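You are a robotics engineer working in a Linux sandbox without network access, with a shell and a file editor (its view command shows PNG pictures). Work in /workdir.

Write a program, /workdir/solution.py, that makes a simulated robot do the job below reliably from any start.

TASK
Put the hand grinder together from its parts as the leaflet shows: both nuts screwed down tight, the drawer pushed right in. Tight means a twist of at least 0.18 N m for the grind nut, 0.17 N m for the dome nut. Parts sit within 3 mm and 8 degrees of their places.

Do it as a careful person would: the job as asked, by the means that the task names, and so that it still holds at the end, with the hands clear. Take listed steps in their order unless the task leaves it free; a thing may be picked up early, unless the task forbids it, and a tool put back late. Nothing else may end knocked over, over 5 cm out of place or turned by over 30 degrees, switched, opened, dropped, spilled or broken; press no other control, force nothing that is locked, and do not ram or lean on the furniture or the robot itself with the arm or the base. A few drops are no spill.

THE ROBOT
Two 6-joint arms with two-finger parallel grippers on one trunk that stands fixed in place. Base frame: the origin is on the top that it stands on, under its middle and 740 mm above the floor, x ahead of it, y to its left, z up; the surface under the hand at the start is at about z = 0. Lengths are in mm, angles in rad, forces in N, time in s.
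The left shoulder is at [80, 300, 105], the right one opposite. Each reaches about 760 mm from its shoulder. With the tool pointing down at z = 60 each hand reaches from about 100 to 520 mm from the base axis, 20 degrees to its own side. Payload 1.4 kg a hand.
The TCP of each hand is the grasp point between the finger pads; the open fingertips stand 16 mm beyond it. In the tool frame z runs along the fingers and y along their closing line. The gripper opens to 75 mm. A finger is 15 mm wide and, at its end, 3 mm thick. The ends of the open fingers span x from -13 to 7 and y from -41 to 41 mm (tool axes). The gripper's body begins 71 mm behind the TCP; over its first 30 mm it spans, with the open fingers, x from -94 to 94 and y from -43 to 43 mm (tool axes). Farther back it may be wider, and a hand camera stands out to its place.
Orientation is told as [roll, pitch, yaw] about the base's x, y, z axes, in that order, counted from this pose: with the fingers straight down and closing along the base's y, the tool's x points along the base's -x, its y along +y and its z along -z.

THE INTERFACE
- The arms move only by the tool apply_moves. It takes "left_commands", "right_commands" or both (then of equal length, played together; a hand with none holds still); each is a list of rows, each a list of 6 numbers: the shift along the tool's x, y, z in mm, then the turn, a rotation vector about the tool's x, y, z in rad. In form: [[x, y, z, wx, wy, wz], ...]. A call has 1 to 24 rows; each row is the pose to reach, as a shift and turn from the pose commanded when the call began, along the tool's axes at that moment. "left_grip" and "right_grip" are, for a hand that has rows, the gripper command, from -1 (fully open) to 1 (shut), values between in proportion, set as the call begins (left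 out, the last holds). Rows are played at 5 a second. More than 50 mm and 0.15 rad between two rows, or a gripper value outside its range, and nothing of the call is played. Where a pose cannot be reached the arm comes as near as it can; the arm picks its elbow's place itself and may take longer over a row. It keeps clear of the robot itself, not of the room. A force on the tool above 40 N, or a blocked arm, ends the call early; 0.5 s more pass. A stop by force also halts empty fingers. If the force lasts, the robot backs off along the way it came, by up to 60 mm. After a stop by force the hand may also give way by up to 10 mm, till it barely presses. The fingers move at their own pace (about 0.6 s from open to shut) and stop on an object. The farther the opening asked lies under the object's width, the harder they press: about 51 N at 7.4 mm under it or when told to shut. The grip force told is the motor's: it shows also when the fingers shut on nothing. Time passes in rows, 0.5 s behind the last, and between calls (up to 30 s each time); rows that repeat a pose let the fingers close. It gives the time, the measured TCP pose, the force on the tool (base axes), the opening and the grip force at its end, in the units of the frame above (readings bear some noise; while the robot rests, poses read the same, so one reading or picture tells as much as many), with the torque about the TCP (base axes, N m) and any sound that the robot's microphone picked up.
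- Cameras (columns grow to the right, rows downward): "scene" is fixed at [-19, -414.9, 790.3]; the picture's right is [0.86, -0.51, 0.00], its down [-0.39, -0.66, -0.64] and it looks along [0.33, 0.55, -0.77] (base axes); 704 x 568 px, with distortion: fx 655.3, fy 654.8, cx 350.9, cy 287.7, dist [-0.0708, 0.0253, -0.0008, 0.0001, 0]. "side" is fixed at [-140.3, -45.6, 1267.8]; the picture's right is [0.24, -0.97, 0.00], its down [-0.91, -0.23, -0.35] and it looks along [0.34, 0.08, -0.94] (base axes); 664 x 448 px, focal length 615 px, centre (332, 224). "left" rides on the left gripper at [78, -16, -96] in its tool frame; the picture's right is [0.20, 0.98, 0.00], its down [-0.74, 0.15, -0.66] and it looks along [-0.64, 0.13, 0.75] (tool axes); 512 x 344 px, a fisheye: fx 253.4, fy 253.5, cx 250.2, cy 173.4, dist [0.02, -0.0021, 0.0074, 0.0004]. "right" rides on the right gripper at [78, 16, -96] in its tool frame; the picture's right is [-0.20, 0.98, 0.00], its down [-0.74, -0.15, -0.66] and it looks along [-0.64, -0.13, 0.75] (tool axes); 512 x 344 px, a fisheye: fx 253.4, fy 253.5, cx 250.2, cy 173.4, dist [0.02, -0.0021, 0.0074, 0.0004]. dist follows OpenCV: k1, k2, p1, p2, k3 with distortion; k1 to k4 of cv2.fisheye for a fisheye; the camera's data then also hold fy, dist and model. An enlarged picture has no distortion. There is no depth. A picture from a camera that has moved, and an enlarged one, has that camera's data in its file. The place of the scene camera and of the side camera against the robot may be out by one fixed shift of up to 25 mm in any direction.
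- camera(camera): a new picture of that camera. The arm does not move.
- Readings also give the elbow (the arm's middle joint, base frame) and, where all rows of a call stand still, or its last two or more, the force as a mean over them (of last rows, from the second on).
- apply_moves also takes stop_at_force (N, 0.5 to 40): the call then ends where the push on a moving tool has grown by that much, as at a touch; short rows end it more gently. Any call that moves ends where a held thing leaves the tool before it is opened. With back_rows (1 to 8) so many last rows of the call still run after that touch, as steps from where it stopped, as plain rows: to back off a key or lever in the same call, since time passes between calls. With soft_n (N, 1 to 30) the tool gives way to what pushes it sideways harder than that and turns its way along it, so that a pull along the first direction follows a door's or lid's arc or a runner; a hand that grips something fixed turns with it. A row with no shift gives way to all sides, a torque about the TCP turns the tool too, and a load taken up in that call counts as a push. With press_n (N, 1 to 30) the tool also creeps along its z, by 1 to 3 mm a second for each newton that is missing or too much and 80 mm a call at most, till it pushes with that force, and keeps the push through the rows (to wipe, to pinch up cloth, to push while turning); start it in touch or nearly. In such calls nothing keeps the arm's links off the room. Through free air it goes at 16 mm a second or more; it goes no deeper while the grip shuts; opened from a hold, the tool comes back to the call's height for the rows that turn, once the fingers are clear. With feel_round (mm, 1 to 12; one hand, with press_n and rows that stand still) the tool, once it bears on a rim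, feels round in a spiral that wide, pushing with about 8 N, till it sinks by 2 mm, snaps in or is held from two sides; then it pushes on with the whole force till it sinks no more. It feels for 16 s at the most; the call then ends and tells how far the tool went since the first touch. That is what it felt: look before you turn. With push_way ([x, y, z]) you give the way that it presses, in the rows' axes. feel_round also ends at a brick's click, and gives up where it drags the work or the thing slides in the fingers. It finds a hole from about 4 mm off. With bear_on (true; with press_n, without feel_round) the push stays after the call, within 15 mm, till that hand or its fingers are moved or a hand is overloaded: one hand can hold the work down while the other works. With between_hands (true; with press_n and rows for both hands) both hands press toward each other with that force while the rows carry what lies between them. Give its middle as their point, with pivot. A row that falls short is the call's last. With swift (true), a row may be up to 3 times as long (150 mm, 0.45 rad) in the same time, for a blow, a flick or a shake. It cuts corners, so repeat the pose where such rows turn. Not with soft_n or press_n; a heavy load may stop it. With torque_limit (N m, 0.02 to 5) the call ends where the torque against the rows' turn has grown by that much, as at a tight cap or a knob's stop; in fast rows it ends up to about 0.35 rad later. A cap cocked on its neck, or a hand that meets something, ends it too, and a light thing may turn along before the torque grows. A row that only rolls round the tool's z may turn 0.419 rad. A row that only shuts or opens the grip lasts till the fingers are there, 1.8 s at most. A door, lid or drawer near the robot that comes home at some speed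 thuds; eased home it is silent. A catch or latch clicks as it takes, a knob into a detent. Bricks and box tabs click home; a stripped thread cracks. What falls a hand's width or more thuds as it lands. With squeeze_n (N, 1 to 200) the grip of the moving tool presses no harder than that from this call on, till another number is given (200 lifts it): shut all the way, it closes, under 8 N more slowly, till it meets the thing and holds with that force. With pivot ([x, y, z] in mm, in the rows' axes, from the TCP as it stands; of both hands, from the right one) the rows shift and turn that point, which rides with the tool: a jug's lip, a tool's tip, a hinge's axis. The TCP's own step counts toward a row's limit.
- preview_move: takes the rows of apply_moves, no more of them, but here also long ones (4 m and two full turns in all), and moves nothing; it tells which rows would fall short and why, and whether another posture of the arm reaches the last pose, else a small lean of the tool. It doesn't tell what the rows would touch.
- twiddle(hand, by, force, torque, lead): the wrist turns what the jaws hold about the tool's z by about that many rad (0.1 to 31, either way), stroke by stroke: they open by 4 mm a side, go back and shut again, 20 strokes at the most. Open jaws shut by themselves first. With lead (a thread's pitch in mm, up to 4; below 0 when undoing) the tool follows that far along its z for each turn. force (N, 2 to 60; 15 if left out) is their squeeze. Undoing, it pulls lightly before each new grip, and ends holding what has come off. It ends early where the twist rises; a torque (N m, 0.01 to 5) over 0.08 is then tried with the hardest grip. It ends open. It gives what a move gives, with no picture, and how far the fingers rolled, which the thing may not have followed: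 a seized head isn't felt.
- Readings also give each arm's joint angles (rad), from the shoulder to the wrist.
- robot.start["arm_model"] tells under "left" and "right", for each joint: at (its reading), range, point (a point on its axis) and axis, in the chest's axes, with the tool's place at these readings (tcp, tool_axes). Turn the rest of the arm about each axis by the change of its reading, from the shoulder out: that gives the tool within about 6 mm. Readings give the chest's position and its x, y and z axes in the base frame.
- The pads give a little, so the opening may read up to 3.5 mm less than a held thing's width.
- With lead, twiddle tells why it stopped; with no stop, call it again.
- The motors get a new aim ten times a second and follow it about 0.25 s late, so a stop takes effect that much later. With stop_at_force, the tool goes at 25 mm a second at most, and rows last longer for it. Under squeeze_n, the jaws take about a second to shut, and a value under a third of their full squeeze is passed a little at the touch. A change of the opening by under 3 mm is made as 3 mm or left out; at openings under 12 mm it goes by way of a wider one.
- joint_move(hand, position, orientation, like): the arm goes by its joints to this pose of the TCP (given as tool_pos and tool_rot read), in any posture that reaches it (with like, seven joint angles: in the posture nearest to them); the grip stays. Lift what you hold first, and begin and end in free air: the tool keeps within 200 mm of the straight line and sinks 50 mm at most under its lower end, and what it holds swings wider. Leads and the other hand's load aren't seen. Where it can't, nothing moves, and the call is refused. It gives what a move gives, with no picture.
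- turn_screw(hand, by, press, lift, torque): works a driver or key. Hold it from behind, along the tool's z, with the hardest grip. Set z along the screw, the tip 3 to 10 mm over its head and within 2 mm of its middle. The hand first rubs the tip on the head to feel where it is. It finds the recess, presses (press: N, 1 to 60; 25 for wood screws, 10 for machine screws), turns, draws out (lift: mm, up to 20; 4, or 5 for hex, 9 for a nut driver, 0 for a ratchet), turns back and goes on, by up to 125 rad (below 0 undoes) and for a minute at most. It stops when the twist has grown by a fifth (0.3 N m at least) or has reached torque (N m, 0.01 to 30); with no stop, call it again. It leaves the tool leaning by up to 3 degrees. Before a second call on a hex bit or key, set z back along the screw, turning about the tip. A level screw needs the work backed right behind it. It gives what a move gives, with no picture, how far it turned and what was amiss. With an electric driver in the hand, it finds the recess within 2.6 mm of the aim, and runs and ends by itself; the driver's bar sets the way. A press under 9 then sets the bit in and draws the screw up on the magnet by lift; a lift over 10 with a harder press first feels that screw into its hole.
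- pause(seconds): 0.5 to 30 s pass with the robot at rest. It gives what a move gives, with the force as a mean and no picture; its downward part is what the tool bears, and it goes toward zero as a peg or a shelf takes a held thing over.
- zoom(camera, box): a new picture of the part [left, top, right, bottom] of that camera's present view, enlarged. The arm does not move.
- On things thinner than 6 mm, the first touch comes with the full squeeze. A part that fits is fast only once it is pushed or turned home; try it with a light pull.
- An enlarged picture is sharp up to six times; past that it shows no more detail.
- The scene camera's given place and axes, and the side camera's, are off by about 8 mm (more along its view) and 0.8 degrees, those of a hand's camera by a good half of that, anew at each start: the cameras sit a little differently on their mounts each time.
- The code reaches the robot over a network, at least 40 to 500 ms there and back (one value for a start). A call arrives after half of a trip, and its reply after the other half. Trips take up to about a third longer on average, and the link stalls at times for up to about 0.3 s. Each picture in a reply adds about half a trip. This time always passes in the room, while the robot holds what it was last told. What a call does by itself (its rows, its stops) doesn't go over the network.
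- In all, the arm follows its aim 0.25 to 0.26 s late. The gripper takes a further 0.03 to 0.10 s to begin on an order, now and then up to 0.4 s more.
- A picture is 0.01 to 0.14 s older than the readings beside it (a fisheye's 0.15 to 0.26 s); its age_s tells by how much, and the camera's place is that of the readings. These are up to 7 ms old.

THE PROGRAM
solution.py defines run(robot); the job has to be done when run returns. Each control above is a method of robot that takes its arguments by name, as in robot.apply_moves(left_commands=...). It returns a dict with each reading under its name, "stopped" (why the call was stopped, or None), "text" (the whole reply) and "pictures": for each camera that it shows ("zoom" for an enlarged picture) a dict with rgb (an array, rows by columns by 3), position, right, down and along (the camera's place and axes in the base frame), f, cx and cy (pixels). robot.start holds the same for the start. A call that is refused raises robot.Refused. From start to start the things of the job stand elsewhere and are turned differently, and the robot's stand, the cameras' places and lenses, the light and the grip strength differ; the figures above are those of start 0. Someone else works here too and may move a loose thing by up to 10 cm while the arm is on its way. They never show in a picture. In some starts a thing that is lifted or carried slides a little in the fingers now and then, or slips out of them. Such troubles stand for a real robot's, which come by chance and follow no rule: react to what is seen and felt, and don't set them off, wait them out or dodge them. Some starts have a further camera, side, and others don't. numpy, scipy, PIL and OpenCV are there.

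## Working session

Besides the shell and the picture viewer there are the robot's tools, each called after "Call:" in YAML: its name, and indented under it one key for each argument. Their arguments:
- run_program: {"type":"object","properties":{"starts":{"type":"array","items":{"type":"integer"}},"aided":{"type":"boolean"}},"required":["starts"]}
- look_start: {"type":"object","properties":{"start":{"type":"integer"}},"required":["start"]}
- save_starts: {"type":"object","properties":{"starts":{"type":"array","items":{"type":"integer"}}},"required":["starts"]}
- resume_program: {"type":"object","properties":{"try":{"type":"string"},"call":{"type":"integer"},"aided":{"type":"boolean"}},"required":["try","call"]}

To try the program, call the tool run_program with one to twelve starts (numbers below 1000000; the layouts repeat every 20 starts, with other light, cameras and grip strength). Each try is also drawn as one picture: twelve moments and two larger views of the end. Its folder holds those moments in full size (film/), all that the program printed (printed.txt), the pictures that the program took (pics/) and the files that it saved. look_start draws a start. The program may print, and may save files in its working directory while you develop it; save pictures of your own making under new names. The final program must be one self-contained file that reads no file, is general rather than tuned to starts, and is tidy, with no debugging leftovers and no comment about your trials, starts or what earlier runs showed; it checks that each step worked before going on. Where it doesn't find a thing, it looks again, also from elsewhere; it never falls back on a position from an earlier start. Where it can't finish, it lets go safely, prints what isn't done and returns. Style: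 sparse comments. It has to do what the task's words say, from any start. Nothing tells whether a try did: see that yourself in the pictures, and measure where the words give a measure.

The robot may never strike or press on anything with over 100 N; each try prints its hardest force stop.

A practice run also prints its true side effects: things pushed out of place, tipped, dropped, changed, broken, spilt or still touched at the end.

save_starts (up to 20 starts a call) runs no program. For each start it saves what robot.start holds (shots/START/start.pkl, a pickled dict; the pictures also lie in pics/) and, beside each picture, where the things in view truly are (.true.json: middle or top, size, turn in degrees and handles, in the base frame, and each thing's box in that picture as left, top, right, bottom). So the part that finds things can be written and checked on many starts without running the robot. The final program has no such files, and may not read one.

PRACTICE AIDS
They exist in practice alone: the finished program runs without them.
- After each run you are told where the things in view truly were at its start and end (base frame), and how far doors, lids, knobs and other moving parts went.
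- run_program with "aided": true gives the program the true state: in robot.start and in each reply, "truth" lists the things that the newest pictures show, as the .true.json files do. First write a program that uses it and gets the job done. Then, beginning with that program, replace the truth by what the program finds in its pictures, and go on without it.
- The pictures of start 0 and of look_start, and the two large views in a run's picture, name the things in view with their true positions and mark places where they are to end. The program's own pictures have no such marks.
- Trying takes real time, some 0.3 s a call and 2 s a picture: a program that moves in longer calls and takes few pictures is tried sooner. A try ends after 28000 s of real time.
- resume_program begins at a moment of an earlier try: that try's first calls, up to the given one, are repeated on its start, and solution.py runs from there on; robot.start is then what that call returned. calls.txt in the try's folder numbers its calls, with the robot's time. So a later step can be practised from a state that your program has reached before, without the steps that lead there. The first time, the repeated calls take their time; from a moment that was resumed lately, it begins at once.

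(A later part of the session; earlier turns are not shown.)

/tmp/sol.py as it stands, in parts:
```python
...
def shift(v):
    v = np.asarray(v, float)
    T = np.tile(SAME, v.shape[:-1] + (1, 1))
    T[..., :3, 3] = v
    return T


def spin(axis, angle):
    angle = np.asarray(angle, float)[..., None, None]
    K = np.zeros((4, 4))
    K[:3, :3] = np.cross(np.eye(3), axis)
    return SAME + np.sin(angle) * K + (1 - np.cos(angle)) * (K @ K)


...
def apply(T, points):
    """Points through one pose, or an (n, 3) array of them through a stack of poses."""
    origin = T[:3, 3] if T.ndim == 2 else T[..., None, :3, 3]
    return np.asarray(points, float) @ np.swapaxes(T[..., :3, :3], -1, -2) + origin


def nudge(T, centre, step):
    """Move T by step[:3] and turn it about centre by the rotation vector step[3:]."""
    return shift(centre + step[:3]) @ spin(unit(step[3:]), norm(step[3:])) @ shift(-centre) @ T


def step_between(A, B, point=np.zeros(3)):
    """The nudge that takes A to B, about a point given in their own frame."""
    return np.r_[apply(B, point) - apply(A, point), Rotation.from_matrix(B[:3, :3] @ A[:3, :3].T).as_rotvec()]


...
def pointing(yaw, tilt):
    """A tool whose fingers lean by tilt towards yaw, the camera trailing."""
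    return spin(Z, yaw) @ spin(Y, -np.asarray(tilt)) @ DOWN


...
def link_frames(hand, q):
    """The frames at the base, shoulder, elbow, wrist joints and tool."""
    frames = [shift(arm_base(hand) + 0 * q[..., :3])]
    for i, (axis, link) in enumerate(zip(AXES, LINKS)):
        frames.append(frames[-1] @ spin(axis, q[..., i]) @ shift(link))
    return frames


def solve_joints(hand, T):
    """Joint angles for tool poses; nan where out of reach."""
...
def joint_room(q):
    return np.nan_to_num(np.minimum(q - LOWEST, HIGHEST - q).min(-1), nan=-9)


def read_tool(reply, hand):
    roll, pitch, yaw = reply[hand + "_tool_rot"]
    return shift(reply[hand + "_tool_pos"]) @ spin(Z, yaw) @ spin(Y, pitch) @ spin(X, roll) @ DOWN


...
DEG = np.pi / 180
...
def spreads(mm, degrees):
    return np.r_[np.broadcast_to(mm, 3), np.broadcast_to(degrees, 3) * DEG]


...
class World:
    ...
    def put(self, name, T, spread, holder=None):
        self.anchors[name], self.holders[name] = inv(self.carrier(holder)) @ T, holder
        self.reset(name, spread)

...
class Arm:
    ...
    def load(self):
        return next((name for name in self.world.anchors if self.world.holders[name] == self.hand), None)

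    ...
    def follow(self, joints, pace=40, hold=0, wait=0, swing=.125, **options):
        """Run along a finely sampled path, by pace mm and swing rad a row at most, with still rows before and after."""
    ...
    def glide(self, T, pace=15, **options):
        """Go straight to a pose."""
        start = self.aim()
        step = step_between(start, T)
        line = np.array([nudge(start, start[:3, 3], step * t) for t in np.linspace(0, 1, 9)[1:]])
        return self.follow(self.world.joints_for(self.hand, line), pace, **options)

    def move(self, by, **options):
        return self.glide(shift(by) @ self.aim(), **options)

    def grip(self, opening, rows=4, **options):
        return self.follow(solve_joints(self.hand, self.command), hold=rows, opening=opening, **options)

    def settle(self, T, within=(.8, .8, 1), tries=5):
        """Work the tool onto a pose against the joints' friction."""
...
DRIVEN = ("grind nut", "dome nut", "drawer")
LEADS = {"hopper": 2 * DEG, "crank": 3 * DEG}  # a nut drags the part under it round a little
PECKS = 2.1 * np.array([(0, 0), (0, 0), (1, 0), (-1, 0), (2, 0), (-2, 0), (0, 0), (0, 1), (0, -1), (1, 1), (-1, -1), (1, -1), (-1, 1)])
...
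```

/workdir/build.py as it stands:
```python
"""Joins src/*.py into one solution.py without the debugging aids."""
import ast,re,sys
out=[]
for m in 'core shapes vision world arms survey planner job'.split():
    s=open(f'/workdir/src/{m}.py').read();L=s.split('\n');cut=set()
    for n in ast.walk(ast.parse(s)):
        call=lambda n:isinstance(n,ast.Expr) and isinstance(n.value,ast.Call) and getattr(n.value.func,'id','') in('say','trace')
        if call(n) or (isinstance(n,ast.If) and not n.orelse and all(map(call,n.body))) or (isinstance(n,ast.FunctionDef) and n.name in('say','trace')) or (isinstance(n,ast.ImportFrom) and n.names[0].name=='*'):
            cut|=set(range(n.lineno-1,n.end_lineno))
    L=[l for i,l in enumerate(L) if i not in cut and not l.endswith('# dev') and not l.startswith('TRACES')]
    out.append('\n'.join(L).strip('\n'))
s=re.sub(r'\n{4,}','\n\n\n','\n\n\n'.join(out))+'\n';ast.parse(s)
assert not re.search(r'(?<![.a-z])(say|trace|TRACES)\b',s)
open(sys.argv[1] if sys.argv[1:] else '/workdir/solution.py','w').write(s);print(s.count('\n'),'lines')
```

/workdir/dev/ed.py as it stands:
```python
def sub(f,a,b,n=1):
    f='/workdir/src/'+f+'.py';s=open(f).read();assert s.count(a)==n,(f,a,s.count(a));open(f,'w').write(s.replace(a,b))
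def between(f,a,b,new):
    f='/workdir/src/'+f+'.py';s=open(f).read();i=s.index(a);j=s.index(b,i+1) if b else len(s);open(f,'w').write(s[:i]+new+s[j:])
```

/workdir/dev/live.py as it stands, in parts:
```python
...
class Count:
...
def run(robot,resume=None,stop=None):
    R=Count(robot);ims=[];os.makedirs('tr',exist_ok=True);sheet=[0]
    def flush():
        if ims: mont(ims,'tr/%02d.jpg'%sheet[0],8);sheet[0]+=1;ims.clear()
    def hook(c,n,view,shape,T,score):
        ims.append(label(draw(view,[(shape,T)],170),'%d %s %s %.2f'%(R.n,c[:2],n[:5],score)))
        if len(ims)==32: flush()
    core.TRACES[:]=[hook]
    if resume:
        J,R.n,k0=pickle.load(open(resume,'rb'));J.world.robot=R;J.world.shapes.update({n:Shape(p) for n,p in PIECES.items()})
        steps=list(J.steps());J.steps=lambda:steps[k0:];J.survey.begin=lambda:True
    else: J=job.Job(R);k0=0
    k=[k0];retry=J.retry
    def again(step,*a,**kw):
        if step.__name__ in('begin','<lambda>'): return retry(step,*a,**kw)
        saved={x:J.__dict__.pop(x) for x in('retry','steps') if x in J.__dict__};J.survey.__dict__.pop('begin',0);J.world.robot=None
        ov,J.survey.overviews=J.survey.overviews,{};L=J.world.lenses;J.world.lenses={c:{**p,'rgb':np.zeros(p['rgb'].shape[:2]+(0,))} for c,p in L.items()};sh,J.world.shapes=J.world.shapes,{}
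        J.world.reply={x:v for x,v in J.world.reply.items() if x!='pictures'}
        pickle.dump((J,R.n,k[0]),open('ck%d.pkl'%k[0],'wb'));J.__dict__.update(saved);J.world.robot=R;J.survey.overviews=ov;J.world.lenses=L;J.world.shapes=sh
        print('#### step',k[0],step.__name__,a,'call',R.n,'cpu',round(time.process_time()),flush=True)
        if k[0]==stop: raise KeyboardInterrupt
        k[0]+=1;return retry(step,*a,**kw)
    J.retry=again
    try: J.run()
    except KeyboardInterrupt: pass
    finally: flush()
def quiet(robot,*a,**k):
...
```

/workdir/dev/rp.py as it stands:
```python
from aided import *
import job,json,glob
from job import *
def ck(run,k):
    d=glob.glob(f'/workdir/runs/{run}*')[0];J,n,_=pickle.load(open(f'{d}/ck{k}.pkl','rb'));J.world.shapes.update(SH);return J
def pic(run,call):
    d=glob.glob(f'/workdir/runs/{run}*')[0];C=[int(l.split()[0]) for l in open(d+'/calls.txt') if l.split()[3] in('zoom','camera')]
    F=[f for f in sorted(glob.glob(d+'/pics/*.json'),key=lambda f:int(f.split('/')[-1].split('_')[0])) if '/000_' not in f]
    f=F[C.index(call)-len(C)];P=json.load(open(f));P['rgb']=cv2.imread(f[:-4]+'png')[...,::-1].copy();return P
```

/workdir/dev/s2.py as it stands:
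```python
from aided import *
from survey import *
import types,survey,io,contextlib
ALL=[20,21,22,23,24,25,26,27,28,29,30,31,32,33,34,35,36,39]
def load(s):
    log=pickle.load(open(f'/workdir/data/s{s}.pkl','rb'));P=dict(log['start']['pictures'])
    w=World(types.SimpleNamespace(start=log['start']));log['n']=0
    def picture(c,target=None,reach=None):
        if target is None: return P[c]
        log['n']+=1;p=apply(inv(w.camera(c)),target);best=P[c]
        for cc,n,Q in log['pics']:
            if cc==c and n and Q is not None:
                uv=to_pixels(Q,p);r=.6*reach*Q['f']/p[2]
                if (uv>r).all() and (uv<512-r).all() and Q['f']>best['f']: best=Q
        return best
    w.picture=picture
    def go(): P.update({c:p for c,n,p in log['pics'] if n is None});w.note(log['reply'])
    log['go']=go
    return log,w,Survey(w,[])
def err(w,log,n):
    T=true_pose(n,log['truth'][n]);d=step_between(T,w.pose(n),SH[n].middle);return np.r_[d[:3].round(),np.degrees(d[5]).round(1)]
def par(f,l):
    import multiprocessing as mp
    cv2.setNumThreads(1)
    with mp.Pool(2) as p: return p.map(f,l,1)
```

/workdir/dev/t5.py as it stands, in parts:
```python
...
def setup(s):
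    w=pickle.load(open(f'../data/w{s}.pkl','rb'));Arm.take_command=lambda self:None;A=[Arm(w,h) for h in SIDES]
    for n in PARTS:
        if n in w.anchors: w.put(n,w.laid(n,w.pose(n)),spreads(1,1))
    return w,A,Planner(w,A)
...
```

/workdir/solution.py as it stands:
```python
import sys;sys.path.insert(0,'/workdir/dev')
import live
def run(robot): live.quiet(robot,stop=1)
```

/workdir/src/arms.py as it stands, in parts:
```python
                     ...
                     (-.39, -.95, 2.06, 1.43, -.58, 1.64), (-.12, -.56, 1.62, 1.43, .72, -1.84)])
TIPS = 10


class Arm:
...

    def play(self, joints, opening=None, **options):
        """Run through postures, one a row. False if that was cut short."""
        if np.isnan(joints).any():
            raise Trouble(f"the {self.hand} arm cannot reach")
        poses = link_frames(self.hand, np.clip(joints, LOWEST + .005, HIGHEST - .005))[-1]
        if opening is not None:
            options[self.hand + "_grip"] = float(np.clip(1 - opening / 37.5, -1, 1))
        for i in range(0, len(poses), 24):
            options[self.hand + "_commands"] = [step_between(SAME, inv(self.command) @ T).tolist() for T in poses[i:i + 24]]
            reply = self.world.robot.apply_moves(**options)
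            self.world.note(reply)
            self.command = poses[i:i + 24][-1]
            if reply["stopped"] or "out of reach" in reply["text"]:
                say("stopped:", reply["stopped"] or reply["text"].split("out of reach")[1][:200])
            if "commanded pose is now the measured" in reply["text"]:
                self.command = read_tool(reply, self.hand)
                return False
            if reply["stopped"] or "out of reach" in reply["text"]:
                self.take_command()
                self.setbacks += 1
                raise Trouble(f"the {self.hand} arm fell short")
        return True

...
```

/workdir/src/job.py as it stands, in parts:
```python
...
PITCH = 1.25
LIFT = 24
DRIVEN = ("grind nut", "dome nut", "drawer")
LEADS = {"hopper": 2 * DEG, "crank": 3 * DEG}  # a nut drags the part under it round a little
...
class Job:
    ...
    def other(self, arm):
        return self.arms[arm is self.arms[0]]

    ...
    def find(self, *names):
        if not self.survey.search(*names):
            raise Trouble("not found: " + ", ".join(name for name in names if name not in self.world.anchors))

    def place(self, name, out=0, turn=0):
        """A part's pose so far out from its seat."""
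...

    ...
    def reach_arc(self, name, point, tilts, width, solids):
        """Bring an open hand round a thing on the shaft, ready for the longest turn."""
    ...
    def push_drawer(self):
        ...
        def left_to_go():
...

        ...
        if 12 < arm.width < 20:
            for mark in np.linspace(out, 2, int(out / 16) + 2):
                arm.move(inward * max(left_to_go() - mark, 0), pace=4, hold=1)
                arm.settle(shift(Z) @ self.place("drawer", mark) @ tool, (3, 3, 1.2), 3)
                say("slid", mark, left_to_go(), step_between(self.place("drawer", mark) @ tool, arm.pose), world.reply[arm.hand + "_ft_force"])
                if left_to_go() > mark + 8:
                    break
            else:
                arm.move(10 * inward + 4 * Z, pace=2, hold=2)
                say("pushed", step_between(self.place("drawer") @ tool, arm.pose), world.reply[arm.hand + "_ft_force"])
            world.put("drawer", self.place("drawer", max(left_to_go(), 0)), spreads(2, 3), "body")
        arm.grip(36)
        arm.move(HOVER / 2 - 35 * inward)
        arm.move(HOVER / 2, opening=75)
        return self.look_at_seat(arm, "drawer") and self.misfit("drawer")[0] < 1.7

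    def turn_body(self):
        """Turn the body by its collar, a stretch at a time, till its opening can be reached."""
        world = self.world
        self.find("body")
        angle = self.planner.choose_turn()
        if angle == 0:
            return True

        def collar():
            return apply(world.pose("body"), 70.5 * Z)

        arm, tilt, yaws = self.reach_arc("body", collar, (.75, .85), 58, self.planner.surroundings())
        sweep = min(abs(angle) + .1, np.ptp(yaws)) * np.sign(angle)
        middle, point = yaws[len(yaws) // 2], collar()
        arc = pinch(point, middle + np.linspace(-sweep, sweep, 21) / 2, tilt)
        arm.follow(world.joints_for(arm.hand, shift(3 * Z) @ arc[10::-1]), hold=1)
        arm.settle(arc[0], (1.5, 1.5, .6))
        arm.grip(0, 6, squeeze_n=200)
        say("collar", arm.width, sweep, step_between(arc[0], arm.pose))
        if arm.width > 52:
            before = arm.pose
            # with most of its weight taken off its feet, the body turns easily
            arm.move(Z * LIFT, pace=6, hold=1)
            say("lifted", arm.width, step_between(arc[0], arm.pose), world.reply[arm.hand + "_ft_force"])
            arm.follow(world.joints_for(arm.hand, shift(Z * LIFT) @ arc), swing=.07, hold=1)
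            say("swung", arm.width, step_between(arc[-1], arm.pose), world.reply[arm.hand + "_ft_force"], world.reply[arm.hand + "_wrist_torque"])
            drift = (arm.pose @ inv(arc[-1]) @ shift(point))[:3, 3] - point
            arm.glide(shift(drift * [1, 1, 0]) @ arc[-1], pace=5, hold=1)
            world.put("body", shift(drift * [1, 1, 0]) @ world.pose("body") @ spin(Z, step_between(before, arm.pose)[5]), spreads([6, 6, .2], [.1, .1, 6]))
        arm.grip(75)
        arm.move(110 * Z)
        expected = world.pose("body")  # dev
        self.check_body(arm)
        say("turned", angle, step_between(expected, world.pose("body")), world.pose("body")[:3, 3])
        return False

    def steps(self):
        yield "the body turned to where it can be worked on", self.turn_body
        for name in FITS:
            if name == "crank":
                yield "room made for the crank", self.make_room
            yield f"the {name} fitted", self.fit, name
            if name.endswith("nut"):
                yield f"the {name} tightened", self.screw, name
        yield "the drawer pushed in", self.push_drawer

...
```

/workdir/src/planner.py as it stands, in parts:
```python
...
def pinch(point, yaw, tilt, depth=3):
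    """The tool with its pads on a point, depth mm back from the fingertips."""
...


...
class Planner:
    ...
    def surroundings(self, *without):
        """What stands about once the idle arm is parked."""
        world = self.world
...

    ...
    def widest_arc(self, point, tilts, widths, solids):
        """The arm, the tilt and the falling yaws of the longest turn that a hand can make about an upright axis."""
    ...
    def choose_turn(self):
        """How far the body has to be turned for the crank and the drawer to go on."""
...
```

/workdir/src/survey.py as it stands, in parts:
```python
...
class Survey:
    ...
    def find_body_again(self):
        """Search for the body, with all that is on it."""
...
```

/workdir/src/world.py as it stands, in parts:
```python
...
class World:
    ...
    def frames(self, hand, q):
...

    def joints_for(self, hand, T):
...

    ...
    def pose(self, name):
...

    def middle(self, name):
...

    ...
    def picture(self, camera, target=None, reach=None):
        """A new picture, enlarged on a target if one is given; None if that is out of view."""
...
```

View /workdir/pics/m.png

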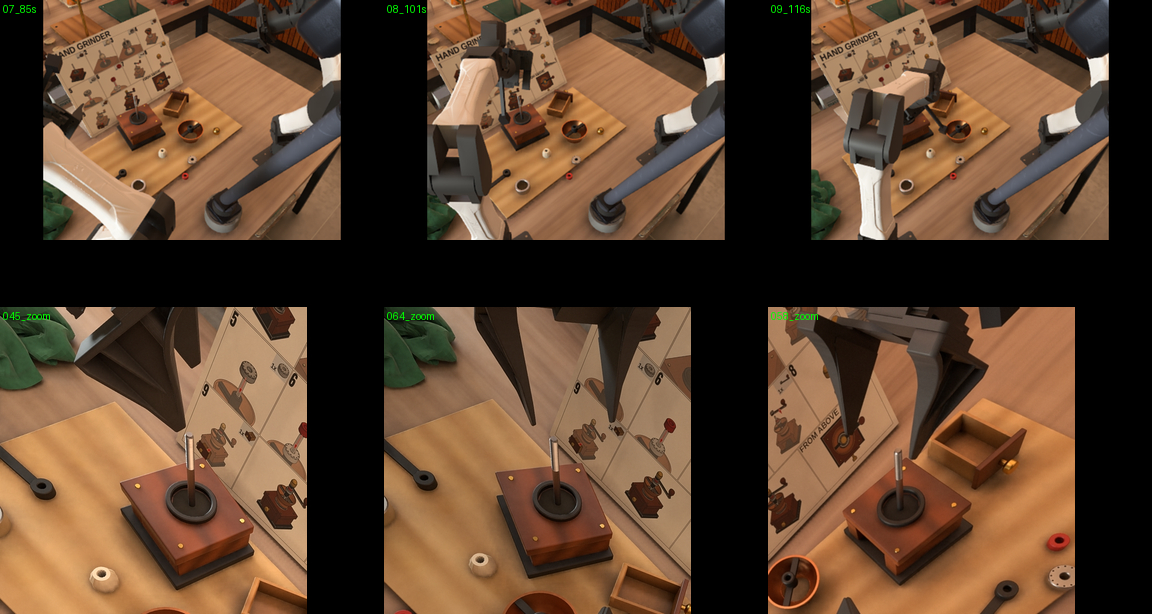

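```bash
cd /workdir/dev && cat > t10.py <<'E'
from rp import *
np.set_printoptions(precision=3,suppress=True)
def jac(h,q,p):
    F=link_frames(h,q);ax=np.array([F[i][:3,:3]@AXES[i] for i in range(6)]);o=np.array([F[i][:3,3] for i in range(6)])
    return np.c_[np.cross(ax,p-o)/1000,ax]
J=ck('039_start48',12);w=J.world
for aside in np.linspace(-.6,.6,5)[1:4]:
  for tilt in (.8,.95):
    tool=shift((0,-28.2,19))@pointing(np.pi/2+aside,tilt)@shift((4.6,0,-16))
    C=J.place('drawer',-10)@tool;G=J.place('drawer')@tool;M=nudge(G,G[:3,3],np.array([-58.36,-.21,-5.72,.02,.26,-.15]))
    qc,qm=w.joints_for('right',C),w.joints_for('right',M);T=link_frames('right',qm)[-1]
    tau=jac('right',qm,apply(T,(-4.6,0,16)))@np.r_[24.2,-5.1,-22.4,0,0,0];print(round(aside,1),tilt,qc-qm,tau,tau/(qc-qm))
E
python3 t10.py; python3 - <<'E'
import pickle
log,big=pickle.load(open('/workdir/runs/029_start5/hyst.pkl','rb'))
import numpy as np
np.set_printoptions(precision=4,suppress=True)
for l in log[8:14]+log[30:36]: print(np.array(l[0])-np.array(l[1]),l[4])
E
```

```text
-0.3 0.8 [-0.056 -0.052  0.113 -0.277  0.268 -0.231] [-10.044   8.638   4.238  -1.311   3.17    0.341] [ 180.861 -165.93    37.528    4.728   11.83    -1.478]
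-0.3 0.95 [-0.061 -0.073  0.167 -0.329  0.285 -0.241] [-10.022   8.639   4.309  -1.267   2.457   0.332] [ 164.617 -118.196   25.739    3.855    8.617   -1.378]
0.0 0.8 [-0.067 -0.047  0.122 -0.342  0.207 -0.321] [-10.096   8.693   5.133  -0.242   3.13   -0.006] [ 149.844 -184.004   42.114    0.708   15.141    0.02 ]
0.0 0.95 [-0.077 -0.07   0.186 -0.451  0.207 -0.383] [-10.073   8.691   5.465   0.067   2.319  -0.017] [ 131.283 -124.643   29.445   -0.149   11.195    0.045]
0.3 0.8 [-0.08  -0.022  0.096 -0.339  0.132 -0.359] [-10.154   8.74    5.837   0.69    3.395  -0.356] [ 127.357 -405.592   60.667   -2.035   25.818    0.991]
0.3 0.95 [-0.095 -0.03   0.149 -0.454  0.103 -0.425] [-10.129   8.747   6.412   1.281   2.675  -0.367] [ 107.031 -295.242   42.914   -2.824   25.917    0.864]
[ 0.0035  0.0038 -0.0057  0.0066  0.0055  0.0041] [-5.6, 0.5, -5.4]
[-0.0013  0.0022 -0.0044  0.0057  0.0025  0.002 ] [-1.3, 0.1, -0.7]
[ 0.0006  0.0051 -0.007   0.0093  0.0056  0.0041] [-0.8, -0.8, -0.1]
[-0.0004  0.0067 -0.0083  0.0076  0.0031  0.0008] [-0.9, -0.1, 0.1]
[-0.0004  0.0065 -0.0085  0.0058  0.004   0.002 ] [-0.9, -0.6, -3.0]
[ 0.0004  0.0054 -0.0097  0.0068  0.0014 -0.0017] [-0.6, -0.2, -1.2]
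[-0.002  -0.001  -0.0006 -0.0036 -0.0025 -0.0067] [1.3, -1.0, 0.2]
[-0.0046 -0.0048  0.0028 -0.0073 -0.0078 -0.0095] [1.1, 0.9, 0.2]
[-0.0076 -0.0073  0.0061 -0.0051 -0.0097 -0.0067] [2.6, -0.6, 1.1]
[-0.0079 -0.0076  0.0047 -0.0055 -0.0128 -0.0092] [1.1, 0.1, 0.5]
[-0.0044 -0.0066  0.0038 -0.0031 -0.0029 -0.0051] [0.5, -0.6, 1.2]
[-0.0064 -0.0071  0.0057 -0.0045 -0.0057 -0.0075] [1.5, 0.2, 0.9]
```

```bash
cd /workdir && python3 - <<'E'
import sys;sys.path.insert(0,'dev')
from ed import *
between('job','    def turn_body(','    def steps(','''    def turn_body(self):
        """Lift the body a little by its shaft and turn it till its opening can be reached."""
        world = self.world
        self.find("body")
        angle = self.planner.choose_turn()
        if angle == 0:
            return True

        def point():
            return apply(world.pose("body"), Z * (SHAFT_TOP - 30))

        arm, tilt, yaws = self.reach_arc("body", point, (.3,), 12, self.planner.surroundings())
        sweep = min(abs(angle), np.ptp(yaws)) * np.sign(angle)
        arc = pinch(point(), yaws[len(yaws) // 2] + np.linspace(-sweep, sweep, 21) / 2, tilt)
        arm.follow(world.joints_for(arm.hand, arc[10::-1]), hold=1)
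        arm.settle(arc[0], (1.5, 1.5, 3))
        arm.grip(0, 6, squeeze_n=200)
        say("shaft", arm.width, sweep, step_between(arc[0], arm.pose))
        if arm.width > 5:
            for force in np.arange(6, 20, 2):
                arm.follow(arm.bearing(arc[:1], force * Z), pace=6, hold=1)
                say("lifted", force, arm.width, step_between(arc[0], arm.pose), world.reply[arm.hand + "_ft_force"])
                if arm.pose[2, 3] > arc[0, 2, 3] + 10:
                    break
            world.picture(self.other(arm).hand, world.middle("body"), 110)  # dev
            arm.follow(arm.bearing(arc, force * Z), swing=.07, hold=1)
            say("swung", arm.width, step_between(arc[-1], arm.pose), world.reply[arm.hand + "_ft_force"], world.reply[arm.hand + "_wrist_torque"])
            world.picture(self.other(arm).hand, world.middle("body"), 110)  # dev
            arm.follow(arm.bearing(arc[-1:], 0 * Z), pace=4, hold=1)
        arm.grip(40)
        arm.move(60 * Z)
        expected = world.pose("body") @ spin(Z, sweep)  # dev
        self.survey.find_body_again()
        say("turned", angle, step_between(expected, world.pose("body")), world.pose("body")[:3, 3])
        return False

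''')
sub('job','LIFT = 24\n','')
sub('arms','''TIPS = 10
''','''STIFFNESS = np.array([80, 80, 80, 6.7, 6.7, 6.7])  # N m per rad
TIPS = 10
''')
sub('arms','''    def play(self''','''    def bearing(self, tools, force):
        """The postures to ask for, so that the soft joints reach these poses while the pads exert a force."""
        q = self.world.joints_for(self.hand, tools)
        *frames, tool = link_frames(self.hand, q)
        pads = apply(tool, [(2, 0, 13)])[:, 0]
        levers = [np.cross(frame[:, :3, :3] @ axis, pads - frame[:, :3, 3]) for frame, axis in zip(frames, AXES)]
        return q + (levers @ force).T / 1000 / STIFFNESS

    def play(self''')
s=open('dev/live.py').read()
s=s.replace("    core.TRACES[:]=[hook]\n","""    core.TRACES[:]=[hook];moves=[];play=job.Arm.play
    def logged(a,*x,**k):
        r=play(a,*x,**k);moves.append((R.n,a.hand,core.solve_joints(a.hand,a.command),{k[len(a.hand)+1:]:v for k,v in a.world.reply.items() if k.startswith(a.hand)}));return r
    job.Arm.play=logged
""").replace("finally: flush()","finally: flush();pickle.dump(moves,open('moves.pkl','wb'))")
open('dev/live.py','w').write(s)
E
cd dev && cat > t9.py <<'E'
from t5 import *
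def f(s):
    w,A,P=setup(s);p=apply(w.pose('body'),136*Z)
    arm,tilt,yaws=P.widest_arc(p,(.3,),(12,26),P.surroundings());print(s,arm.hand,yaws[[0,-1]])
    arc=pinch(p,yaws[::8],tilt)
    for T,q in zip(arc,arm.bearing(arc,13*Z)): print(step_between(T,w.frames(arm.hand,q)[-1]).round(2))
for s in (20,26): f(s)
E
python3 t9.py
```

```text
Traceback (most recent call last):
  File "/workdir/dev/t9.py", line 7, in <module>
    for s in (20,26): f(s)
                      ~^^^
  File "/workdir/dev/t9.py", line 4, in f
    arm,tilt,yaws=P.widest_arc(p,(.3,),(12,26),P.surroundings());print(s,arm.hand,yaws[[0,-1]])
                                                                         ^^^^^^^^
AttributeError: 'NoneType' object has no attribute 'hand'
```

```bash
cd /workdir && sed -i 's/(.3,), 12, self/(.3,), 28, self/; s/arm.grip(40)$/arm.grip(50)/' src/job.py && cd dev && sed -i 's/(12,26)/(28,42)/; s/(20,26): f/(20,26,30): f/' t9.py && python3 t9.py
```

```text
Traceback (most recent call last):
  File "/workdir/dev/t9.py", line 7, in <module>
    for s in (20,26,30): f(s)
                         ~^^^
  File "/workdir/dev/t9.py", line 4, in f
    arm,tilt,yaws=P.widest_arc(p,(.3,),(28,42),P.surroundings());print(s,arm.hand,yaws[[0,-1]])
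                                                                         ^^^^^^^^
AttributeError: 'NoneType' object has no attribute 'hand'
```

```bash
cd /workdir/dev && cat > t9.py <<'E'
from t5 import *
def f(s):
  w,A,P=setup(s)
  for z in (120,136):
   for t in (.3,.45,.6):
    p=apply(w.pose('body'),z*Z)
    arm,tilt,yaws=P.widest_arc(p,(t,),(20,34),P.surroundings());print(s,z,t,arm and (arm.hand,yaws[[0,-1]]))
    if arm and s==26 and z==120:
      arc=pinch(p,yaws[::8],tilt)
      for T,q in zip(arc,arm.bearing(arc,13*Z)): print(step_between(T,w.frames(arm.hand,q)[-1]).round(2),joint_room(q).round(2))
for s in (20,26,30): f(s)
E
python3 t9.py
```

```text
20 120 0.3 ('left', array([-0.11, -1.31]))
20 120 0.45 ('right', array([ 1.75, -0.25]))
20 120 0.6 ('right', array([ 1.85, -0.35]))
20 136 0.3 None
20 136 0.45 ('right', array([ 1.65, -0.15]))
20 136 0.6 ('right', array([ 1.85, -0.35]))
26 120 0.3 ('left', array([ 0.22, -1.58]))
[10.82 -6.04 41.24 -0.08 -0.12  0.  ] 0.16
[ 13.45 -10.9   43.94  -0.11  -0.13   0.  ] 0.33
[ 8.93 -9.54 41.62 -0.1  -0.11 -0.  ] 0.22
26 120 0.45 ('left', array([ 0.42, -1.78]))
[18.91 -2.85 45.5  -0.07 -0.16  0.02] 0.21
[ 27.35 -19.1   57.28  -0.15  -0.2    0.01] 0.64
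[ 20.49 -22.36  54.51  -0.16  -0.16  -0.02] 0.57
26 120 0.6 ('left', array([ 0.52, -1.88]))
[22.8   3.32 50.   -0.04 -0.19  0.03] 0.21
[ 36.57 -23.39  73.22  -0.18  -0.25   0.03] 0.9
[ 29.88 -30.76  72.65  -0.21  -0.23  -0.03] 0.9
[  0.5  -21.81  49.07  -0.18  -0.07  -0.02] 0.21
26 136 0.3 ('left', array([ 0.02, -1.28]))
26 136 0.45 ('left', array([ 0.32, -1.68]))
26 136 0.6 ('left', array([ 0.42, -1.78]))
30 120 0.3 ('left', array([ 0.78, -1.82]))
30 120 0.45 ('left', array([ 0.78, -1.82]))
30 120 0.6 ('left', array([ 0.78, -1.82]))
30 136 0.3 ('left', array([ 0.58, -1.62]))
30 136 0.45 ('left', array([ 0.68, -1.72]))
30 136 0.6 ('left', array([ 0.68, -1.82]))
```

```bash
cd /workdir && sed -i 's/(.3,), 28, self/(.33,), 20, self/; s/Z \* (SHAFT_TOP - 30))/Z * (SHAFT_TOP - 52))/; s/arm.move(60 \* Z)/arm.move(35 * Z)/' src/job.py && grep -n "above" src/job.py
```

```text
285:        above = Z * (self.world.pose("body")[2, 3] + SHAFT_TOP + 40 - point()[2])
286:        arm.travel(pinch(point() + above, middle, max(tilt, .6)), width + 24)
290:        arm.glide(pinch(point() + above, middle, max(tilt, .6)))
```

```bash
cd /workdir && python3 - <<'E'
import sys;sys.path.insert(0,'dev')
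from ed import *
sub('job','''        arm.grip(50)
        arm.move(35 * Z)
''','''        arm.grip(75)
        arm.glide(pinch(point() + 92 * Z, yaws[len(yaws) // 2], .6))
''')
E
```

```text
(no output)
```

Call:
run_program:
  starts: [80,86,90]

```text
start 80: the program ran to its end; ended at 143 s after 58 calls; force stops 0; side effects: none; picture: runs/041_start80/film.png
truly, at the start (base frame, mm): hand grinder body middle [395.0, 14.0, 93.0], turned 139.0 degrees; cone burr middle [224.0, 151.0, 21.0], turned 167.0 degrees; ring burr middle [305.0, 310.0, 17.0], turned 61.0 degrees; copper hopper middle [458.0, 165.0, 36.0], turned 120.0 degrees; lock ring middle [220.0, -65.0, 15.0], turned -154.0 degrees; hand grinder crank middle [228.0, 59.0, 28.0], turned 90.0 degrees; hand grinder drawer middle [371.0, -134.0, 31.0], turned -101.0 degrees; grind nut middle [191.0, -27.0, 15.0], turned 0.0 degrees; dome nut middle [198.0, -176.0, 20.0], turned 154.0 degrees; green staff t-shirt middle [462.0, 492.0, 40.0], its own corners (two of the hem, then the upper outer ends) [[515.0, 377.0, 2.0], [345.0, 520.0, 2.0], [349.0, 502.0, 19.0], [515.0, 488.0, 1.0]], the middle of its top edge [395.0, 555.0, 11.0], 14% lying open; grinder parts board middle [333.0, 42.0, 5.0], turned -101.0 degrees; grinder leaflet middle [629.0, 44.0, 133.0], turned -95.0 degrees
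truly, at the end (base frame, mm): hand grinder body middle [388.0, 20.0, 93.0], turned -133.0 degrees; cone burr middle [224.0, 151.0, 21.0], turned 167.0 degrees; ring burr middle [306.0, 310.0, 17.0], turned 61.0 degrees; copper hopper middle [458.0, 165.0, 36.0], turned 120.0 degrees; lock ring middle [220.0, -65.0, 15.0], turned -154.0 degrees; hand grinder crank middle [228.0, 59.0, 28.0], turned 90.0 degrees; hand grinder drawer middle [371.0, -134.0, 31.0], turned -101.0 degrees; grind nut middle [191.0, -27.0, 15.0], turned 0.0 degrees; dome nut middle [198.0, -176.0, 20.0], turned 154.0 degrees; grinder parts board middle [333.0, 42.0, 5.0], turned -101.0 degrees
#### step 1 fit ('cone burr',) call 58 cpu 72

start 86: the program ran to its end; ended at 161 s after 60 calls; force stops 0; side effects: none; picture: runs/041_start86/film.png
truly, at the start (base frame, mm): hand grinder body middle [391.0, 33.0, 93.0], turned 87.0 degrees; cone burr middle [268.0, 24.0, 21.0], turned -110.0 degrees; ring burr middle [205.0, 146.0, 20.0], turned 13.0 degrees; copper hopper middle [276.0, -91.0, 36.0], turned 97.0 degrees; lock ring middle [163.0, 11.0, 5.0], turned -88.0 degrees; hand grinder crank middle [270.0, 203.0, 28.0], turned 100.0 degrees; hand grinder drawer middle [425.0, -136.0, 31.0], turned 35.0 degrees; grind nut middle [192.0, -37.0, 15.0], turned 141.0 degrees; dome nut middle [239.0, -174.0, 20.0], turned -166.0 degrees; green staff t-shirt middle [324.0, 455.0, 40.0], its own corners (two of the hem, then the upper outer ends) [[401.0, 355.0, 2.0], [204.0, 456.0, 2.0], [212.0, 440.0, 19.0], [377.0, 463.0, 1.0]], the middle of its top edge [246.0, 501.0, 11.0], 14% lying open; grinder parts board middle [318.0, -3.0, 5.0], turned -83.0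 degrees; grinder leaflet middle [591.0, -15.0, 133.0], turned -82.0 degrees; label printer cover middle [758.0, 471.0, 246.0], turned to -0.0 degrees (shut 0.0, open 100.0); coffee filter bag middle [786.0, 134.0, 168.0], turned 108.0 degrees
truly, at the end (base frame, mm): hand grinder body middle [395.0, 32.0, 93.0], turned -19.0 degrees; cone burr middle [268.0, 24.0, 21.0], turned -110.0 degrees; ring burr middle [205.0, 146.0, 20.0], turned 13.0 degrees; copper hopper middle [276.0, -91.0, 36.0], turned 97.0 degrees; lock ring middle [163.0, 11.0, 5.0], turned -88.0 degrees; hand grinder crank middle [270.0, 203.0, 28.0], turned 100.0 degrees; hand grinder drawer middle [425.0, -136.0, 31.0], turned 35.0 degrees; grind nut middle [192.0, -37.0, 15.0], turned 141.0 degrees; dome nut middle [239.0, -174.0, 20.0], turned -166.0 degrees; green staff t-shirt middle [324.0, 455.0, 40.0], its own corners (two of the hem, then the upper outer ends) [[401.0, 355.0, 2.0], [204.0, 456.0, 2.0], [212.0, 440.0, 19.0], [377.0, 463.0, 1.0]], the middle of its top edge [246.0, 501.0, 11.0], 14% lying open; grinder parts board middle [318.0, -3.0, 5.0], turned -83.0 degrees
truly, parts that move: label printer cover turns from 0 (shut) to 100 (open) degrees: -0 at the start, -0 to -0 on the way, -0 at the end
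#### step 1 fit ('cone burr',) call 60 cpu 72

start 90: the program ran to its end; ended at 135 s after 57 calls; force stops 0; side effects: none; picture: runs/041_start90/film.png
truly, at the start (base frame, mm): hand grinder body middle [387.0, 105.0, 93.0], turned 135.0 degrees; cone burr middle [367.0, 426.0, 11.0], turned 27.0 degrees; ring burr middle [288.0, 293.0, 15.0], turned -76.0 degrees; copper hopper middle [536.0, 198.0, 36.0], turned -16.0 degrees; lock ring middle [320.0, 216.0, 15.0], turned -107.0 degrees; hand grinder crank middle [212.0, 117.0, 28.0], turned 129.0 degrees; hand grinder drawer middle [298.0, -31.0, 31.0], turned 61.0 degrees; grind nut middle [273.0, 189.0, 15.0], turned -179.0 degrees; dome nut middle [182.0, 8.0, 20.0], turned 127.0 degrees; grinder parts board middle [376.0, 154.0, 5.0], turned -130.0 degrees; grinder leaflet middle [493.0, -128.0, 133.0], turned -132.0 degrees; green staff t-shirt middle [724.0, 449.0, 40.0], its own corners (two of the hem, then the upper outer ends) [[702.0, 325.0, 2.0], [644.0, 539.0, 2.0], [637.0, 522.0, 19.0], [765.0, 416.0, 1.0]], the middle of its top edge [705.0, 538.0, 11.0], 14% lying open
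truly, at the end (base frame, mm): hand grinder body middle [395.0, 98.0, 93.0], turned -137.0 degrees; cone burr middle [367.0, 426.0, 11.0], turned 27.0 degrees; ring burr middle [288.0, 293.0, 15.0], turned -76.0 degrees; copper hopper middle [536.0, 198.0, 36.0], turned -16.0 degrees; lock ring middle [320.0, 216.0, 15.0], turned -107.0 degrees; hand grinder crank middle [212.0, 117.0, 28.0], turned 129.0 degrees; hand grinder drawer middle [298.0, -31.0, 31.0], turned 61.0 degrees; grind nut middle [273.0, 189.0, 15.0], turned -179.0 degrees; dome nut middle [182.0, 8.0, 20.0], turned 127.0 degrees; grinder leaflet middle [493.0, -128.0, 133.0], turned -132.0 degrees; grinder parts board middle [376.0, 154.0, 5.0], turned -130.0 degrees
#### step 1 fit ('cone burr',) call 57 cpu 70
```

```bash
cd /workdir; for s in 80 86 90; do echo == $s; dev/lg 041_start$s 0 1 | grep -v -E "^(turn costs|body|####|Done)"; done; cd dev; cat > t10.py <<'E'
from rp import *
np.set_printoptions(precision=2,suppress=True)
def jac(h,q):
    F=link_frames(h,q);p=F[-1][:3,3];ax=np.array([F[i][:3,:3]@AXES[i] for i in range(6)]);o=np.array([F[i][:3,3] for i in range(6)])
    return np.c_[np.cross(ax,p-o)/1000,ax]
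for s in (80,86,90):
    D=[];Tq=[]
    for n,h,qc,r in pickle.load(open(f'../runs/041_start{s}/moves.pkl','rb')):
        q=solve_joints(h,read_tool({h+'_'+k:v for k,v in r.items()},h));D.append(qc-q);Tq.append(-jac(h,q)@np.r_[r['ft_force'],r['wrist_torque']]);g=max(r['grip_force'],g if len(D)>1 else 0)
    D,Tq=np.array(D),np.array(Tq);print(s,'grip',g,(D*Tq).sum(0)/(D*D).sum(0),np.array([np.corrcoef(D[:,i],Tq[:,i])[0,1] for i in range(6)]),np.abs(D).max(0))
E
python3 t10.py
```

```text
== 80
arc left 0.33 [0.2 -1.6]
shaft 7.4 1.57 [-1.12 -0.89 0.69 0. 0.01 -0.]
lifted 6 7.4 [-1.32 -0.56 1.51 -0. 0. -0.] [0.5, -0.5, -3.6]
lifted 8 7.4 [-1.87 -1.46 1.64 -0. 0. -0.] [-0.1, -0.8, -3.7]
lifted 10 7.4 [-1.67 -1.27 1.87 -0.01 -0. 0.] [0.7, 1.1, -7.7]
lifted 12 7.4 [-1.15 -1.38 2.16 -0.01 0. 0.] [2.6, -0.7, -6.9]
lifted 14 7.4 [-1.36 -1.47 2.26 -0.01 0. -0.] [1.9, -0.8, -10.4]
lifted 16 7.4 [-1.68 -1.66 2.38 -0.01 0. 0.] [0.9, 0.6, -13.3]
lifted 18 7.4 [-1.94 -1.74 3.84 -0.01 0.01 -0.] [1.4, -1.3, -12.6]
swung 7.4 [-1.98 3.11 7.7 0. -0.01 -0.] [-1.7, 2.2, -16.8] [0.06, 0.13, -0.04]
rejected left body [2.99 1.6 -6.17 -0.02 0.04 0.] 50.43
found body left 0.79 [394.14 16.74 93.] 0.03
turned 1.57 [-11.39 5.4 0.02 0. -0. -0.02] [391.58 19.06 10.]
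== 86
arc left 0.33 [0.34 -1.66]
shaft 7.4 -2.0 [-0.83 1.49 0.87 0. -0. -0.]
lifted 6 7.4 [-0.25 1.88 2.08 0. -0. 0.] [-3.1, 2.5, -5.2]
lifted 8 7.4 [-0.25 1.68 2.36 -0. -0. 0.] [-1.9, 2.8, -5.9]
lifted 10 7.4 [0.15 1.68 2.76 -0. -0. 0.] [-4.1, 4.1, -11.3]
lifted 12 7.4 [0.54 1.68 3.27 -0. -0. 0.] [-1.2, 0.7, -9.3]
lifted 14 7.4 [0.95 1.78 3.47 -0. -0.01 0.] [-0.4, -0.2, -9.2]
lifted 16 7.4 [0.95 1.48 3.66 -0. -0.01 0.] [-5.6, 5.4, -17.4]
lifted 18 7.4 [4.76 -1.39 4.6 -0.02 -0.02 0.] [-0.9, 0.2, -14.6]
swung 7.4 [-0.91 -5.73 8.8 -0.04 -0.01 -0.] [-1.5, 0.9, -16.7] [-0.04, 0.02, -0.02]
found body side 0.74 [396.36 40.37 93.03] 0.02
turned -2.09 [-0.93 -3.82 0. 0. -0. 0.15] [395.28 37.03 10.03]
== 90
arc left 0.33 [0.88 -1.92]
shaft 7.4 1.57 [-2.16 -1.02 1.04 -0. 0. -0.]
lifted 6 7.4 [-2.16 -1.52 2.23 -0.01 0. -0.] [1.3, -0.2, -2.9]
lifted 8 7.4 [-1.96 -1.32 2.42 -0.01 0. -0.] [-0.6, -0.6, -6.0]
lifted 10 7.4 [-2.16 -2.02 2.62 -0.01 0. -0.] [-1.7, 0.7, -9.7]
lifted 12 7.4 [-1.47 -1.53 2.42 -0.01 0. -0.] [-7.5, 2.1, -13.4]
lifted 14 7.4 [-0.97 -1.63 2.91 -0.01 0. -0.] [-5.7, 1.9, -15.1]
lifted 16 7.4 [-0.07 -3.14 3.4 -0.02 -0.01 -0.] [2.1, 0.3, -11.1]
lifted 18 7.4 [1.51 -4.35 4.08 -0.02 -0.01 -0.] [0.1, 0.3, -15.0]
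swung 7.4 [4.31 -1.63 6.47 -0.02 -0.03 -0.] [-0.9, 1.2, -16.1] [-0.01, 0.05, -0.02]
rejected scene body [28.62 6.49 -29.4 0.06 0.01 0.03] 76.96
found body left 0.74 [400.59 97.52 93.01] 0.01
turned 1.57 [2.44 -6.73 -0.02 0. 0. -0.04] [398.24 100.12 10.01]
80 grip 51.5 [-4.35 63.18 62.56  0.82 11.86  3.68] [0.19 0.92 0.81 0.05 0.83 0.12] [0.01 0.09 0.06 0.05 0.03 0.01]
86 grip 50.3 [27.92 74.7  78.58 18.91  5.79  7.64] [0.1  0.94 0.86 0.5  0.5  0.13] [0.   0.09 0.07 0.06 0.02 0.01]
90 grip 54.3 [ 5.19 78.47 82.07 15.52  9.44 11.05] [-0.04  0.96  0.9   0.45  0.63  0.42] [0.01 0.08 0.07 0.07 0.03 0.01]
```

```bash
cd /workdir
python3 - <<'E'
import sys;sys.path.insert(0,'dev')
from ed import *
sub('job','''                arm.move(10 * inward + 4 * Z, pace=2, hold=2)
''','''                arm.follow(arm.bearing(self.place("drawer") @ tool[None], 6 * inward), pace=4, hold=2)
''')
sub('job','''            world.put("drawer", self.place("drawer", max(left_to_go(), 0)), spreads(2, 3), "body")
        arm.grip(36)
''','''            world.put("drawer", self.place("drawer", max(left_to_go(), 0)), spreads(2, 3), "body")
            arm.follow(arm.bearing(arm.pose[None], 1.5 * inward), pace=6)
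        arm.grip(36)
''')
sub('job','for force in np.arange(6, 20, 2):','for force in (10, 14, 16, 18):')
sub('job','''            world.picture(self.other(arm).hand, world.middle("body"), 110)  # dev
''','',2)
sub('job','"""Lift the body a little by its shaft and turn it till its opening can be reached."""','"""Take the weight off the body\'s feet by its shaft, and turn it till its opening can be reached."""')
sub('job','LEADS = {"hopper": 2 * DEG, "crank": 3 * DEG}','LEADS = {"hopper": DEG, "crank": 1.5 * DEG}')
E
dev/stub; cat solution.py; python3 build.py /tmp/sol.py; python3 -m pyflakes /tmp/sol.py 2>&1 | head
```

```text
import sys;sys.path.insert(0,'/workdir/dev')
import live
def run(robot): live.quiet(robot)
1817 lines
python3.13: No module named pyflakes
```

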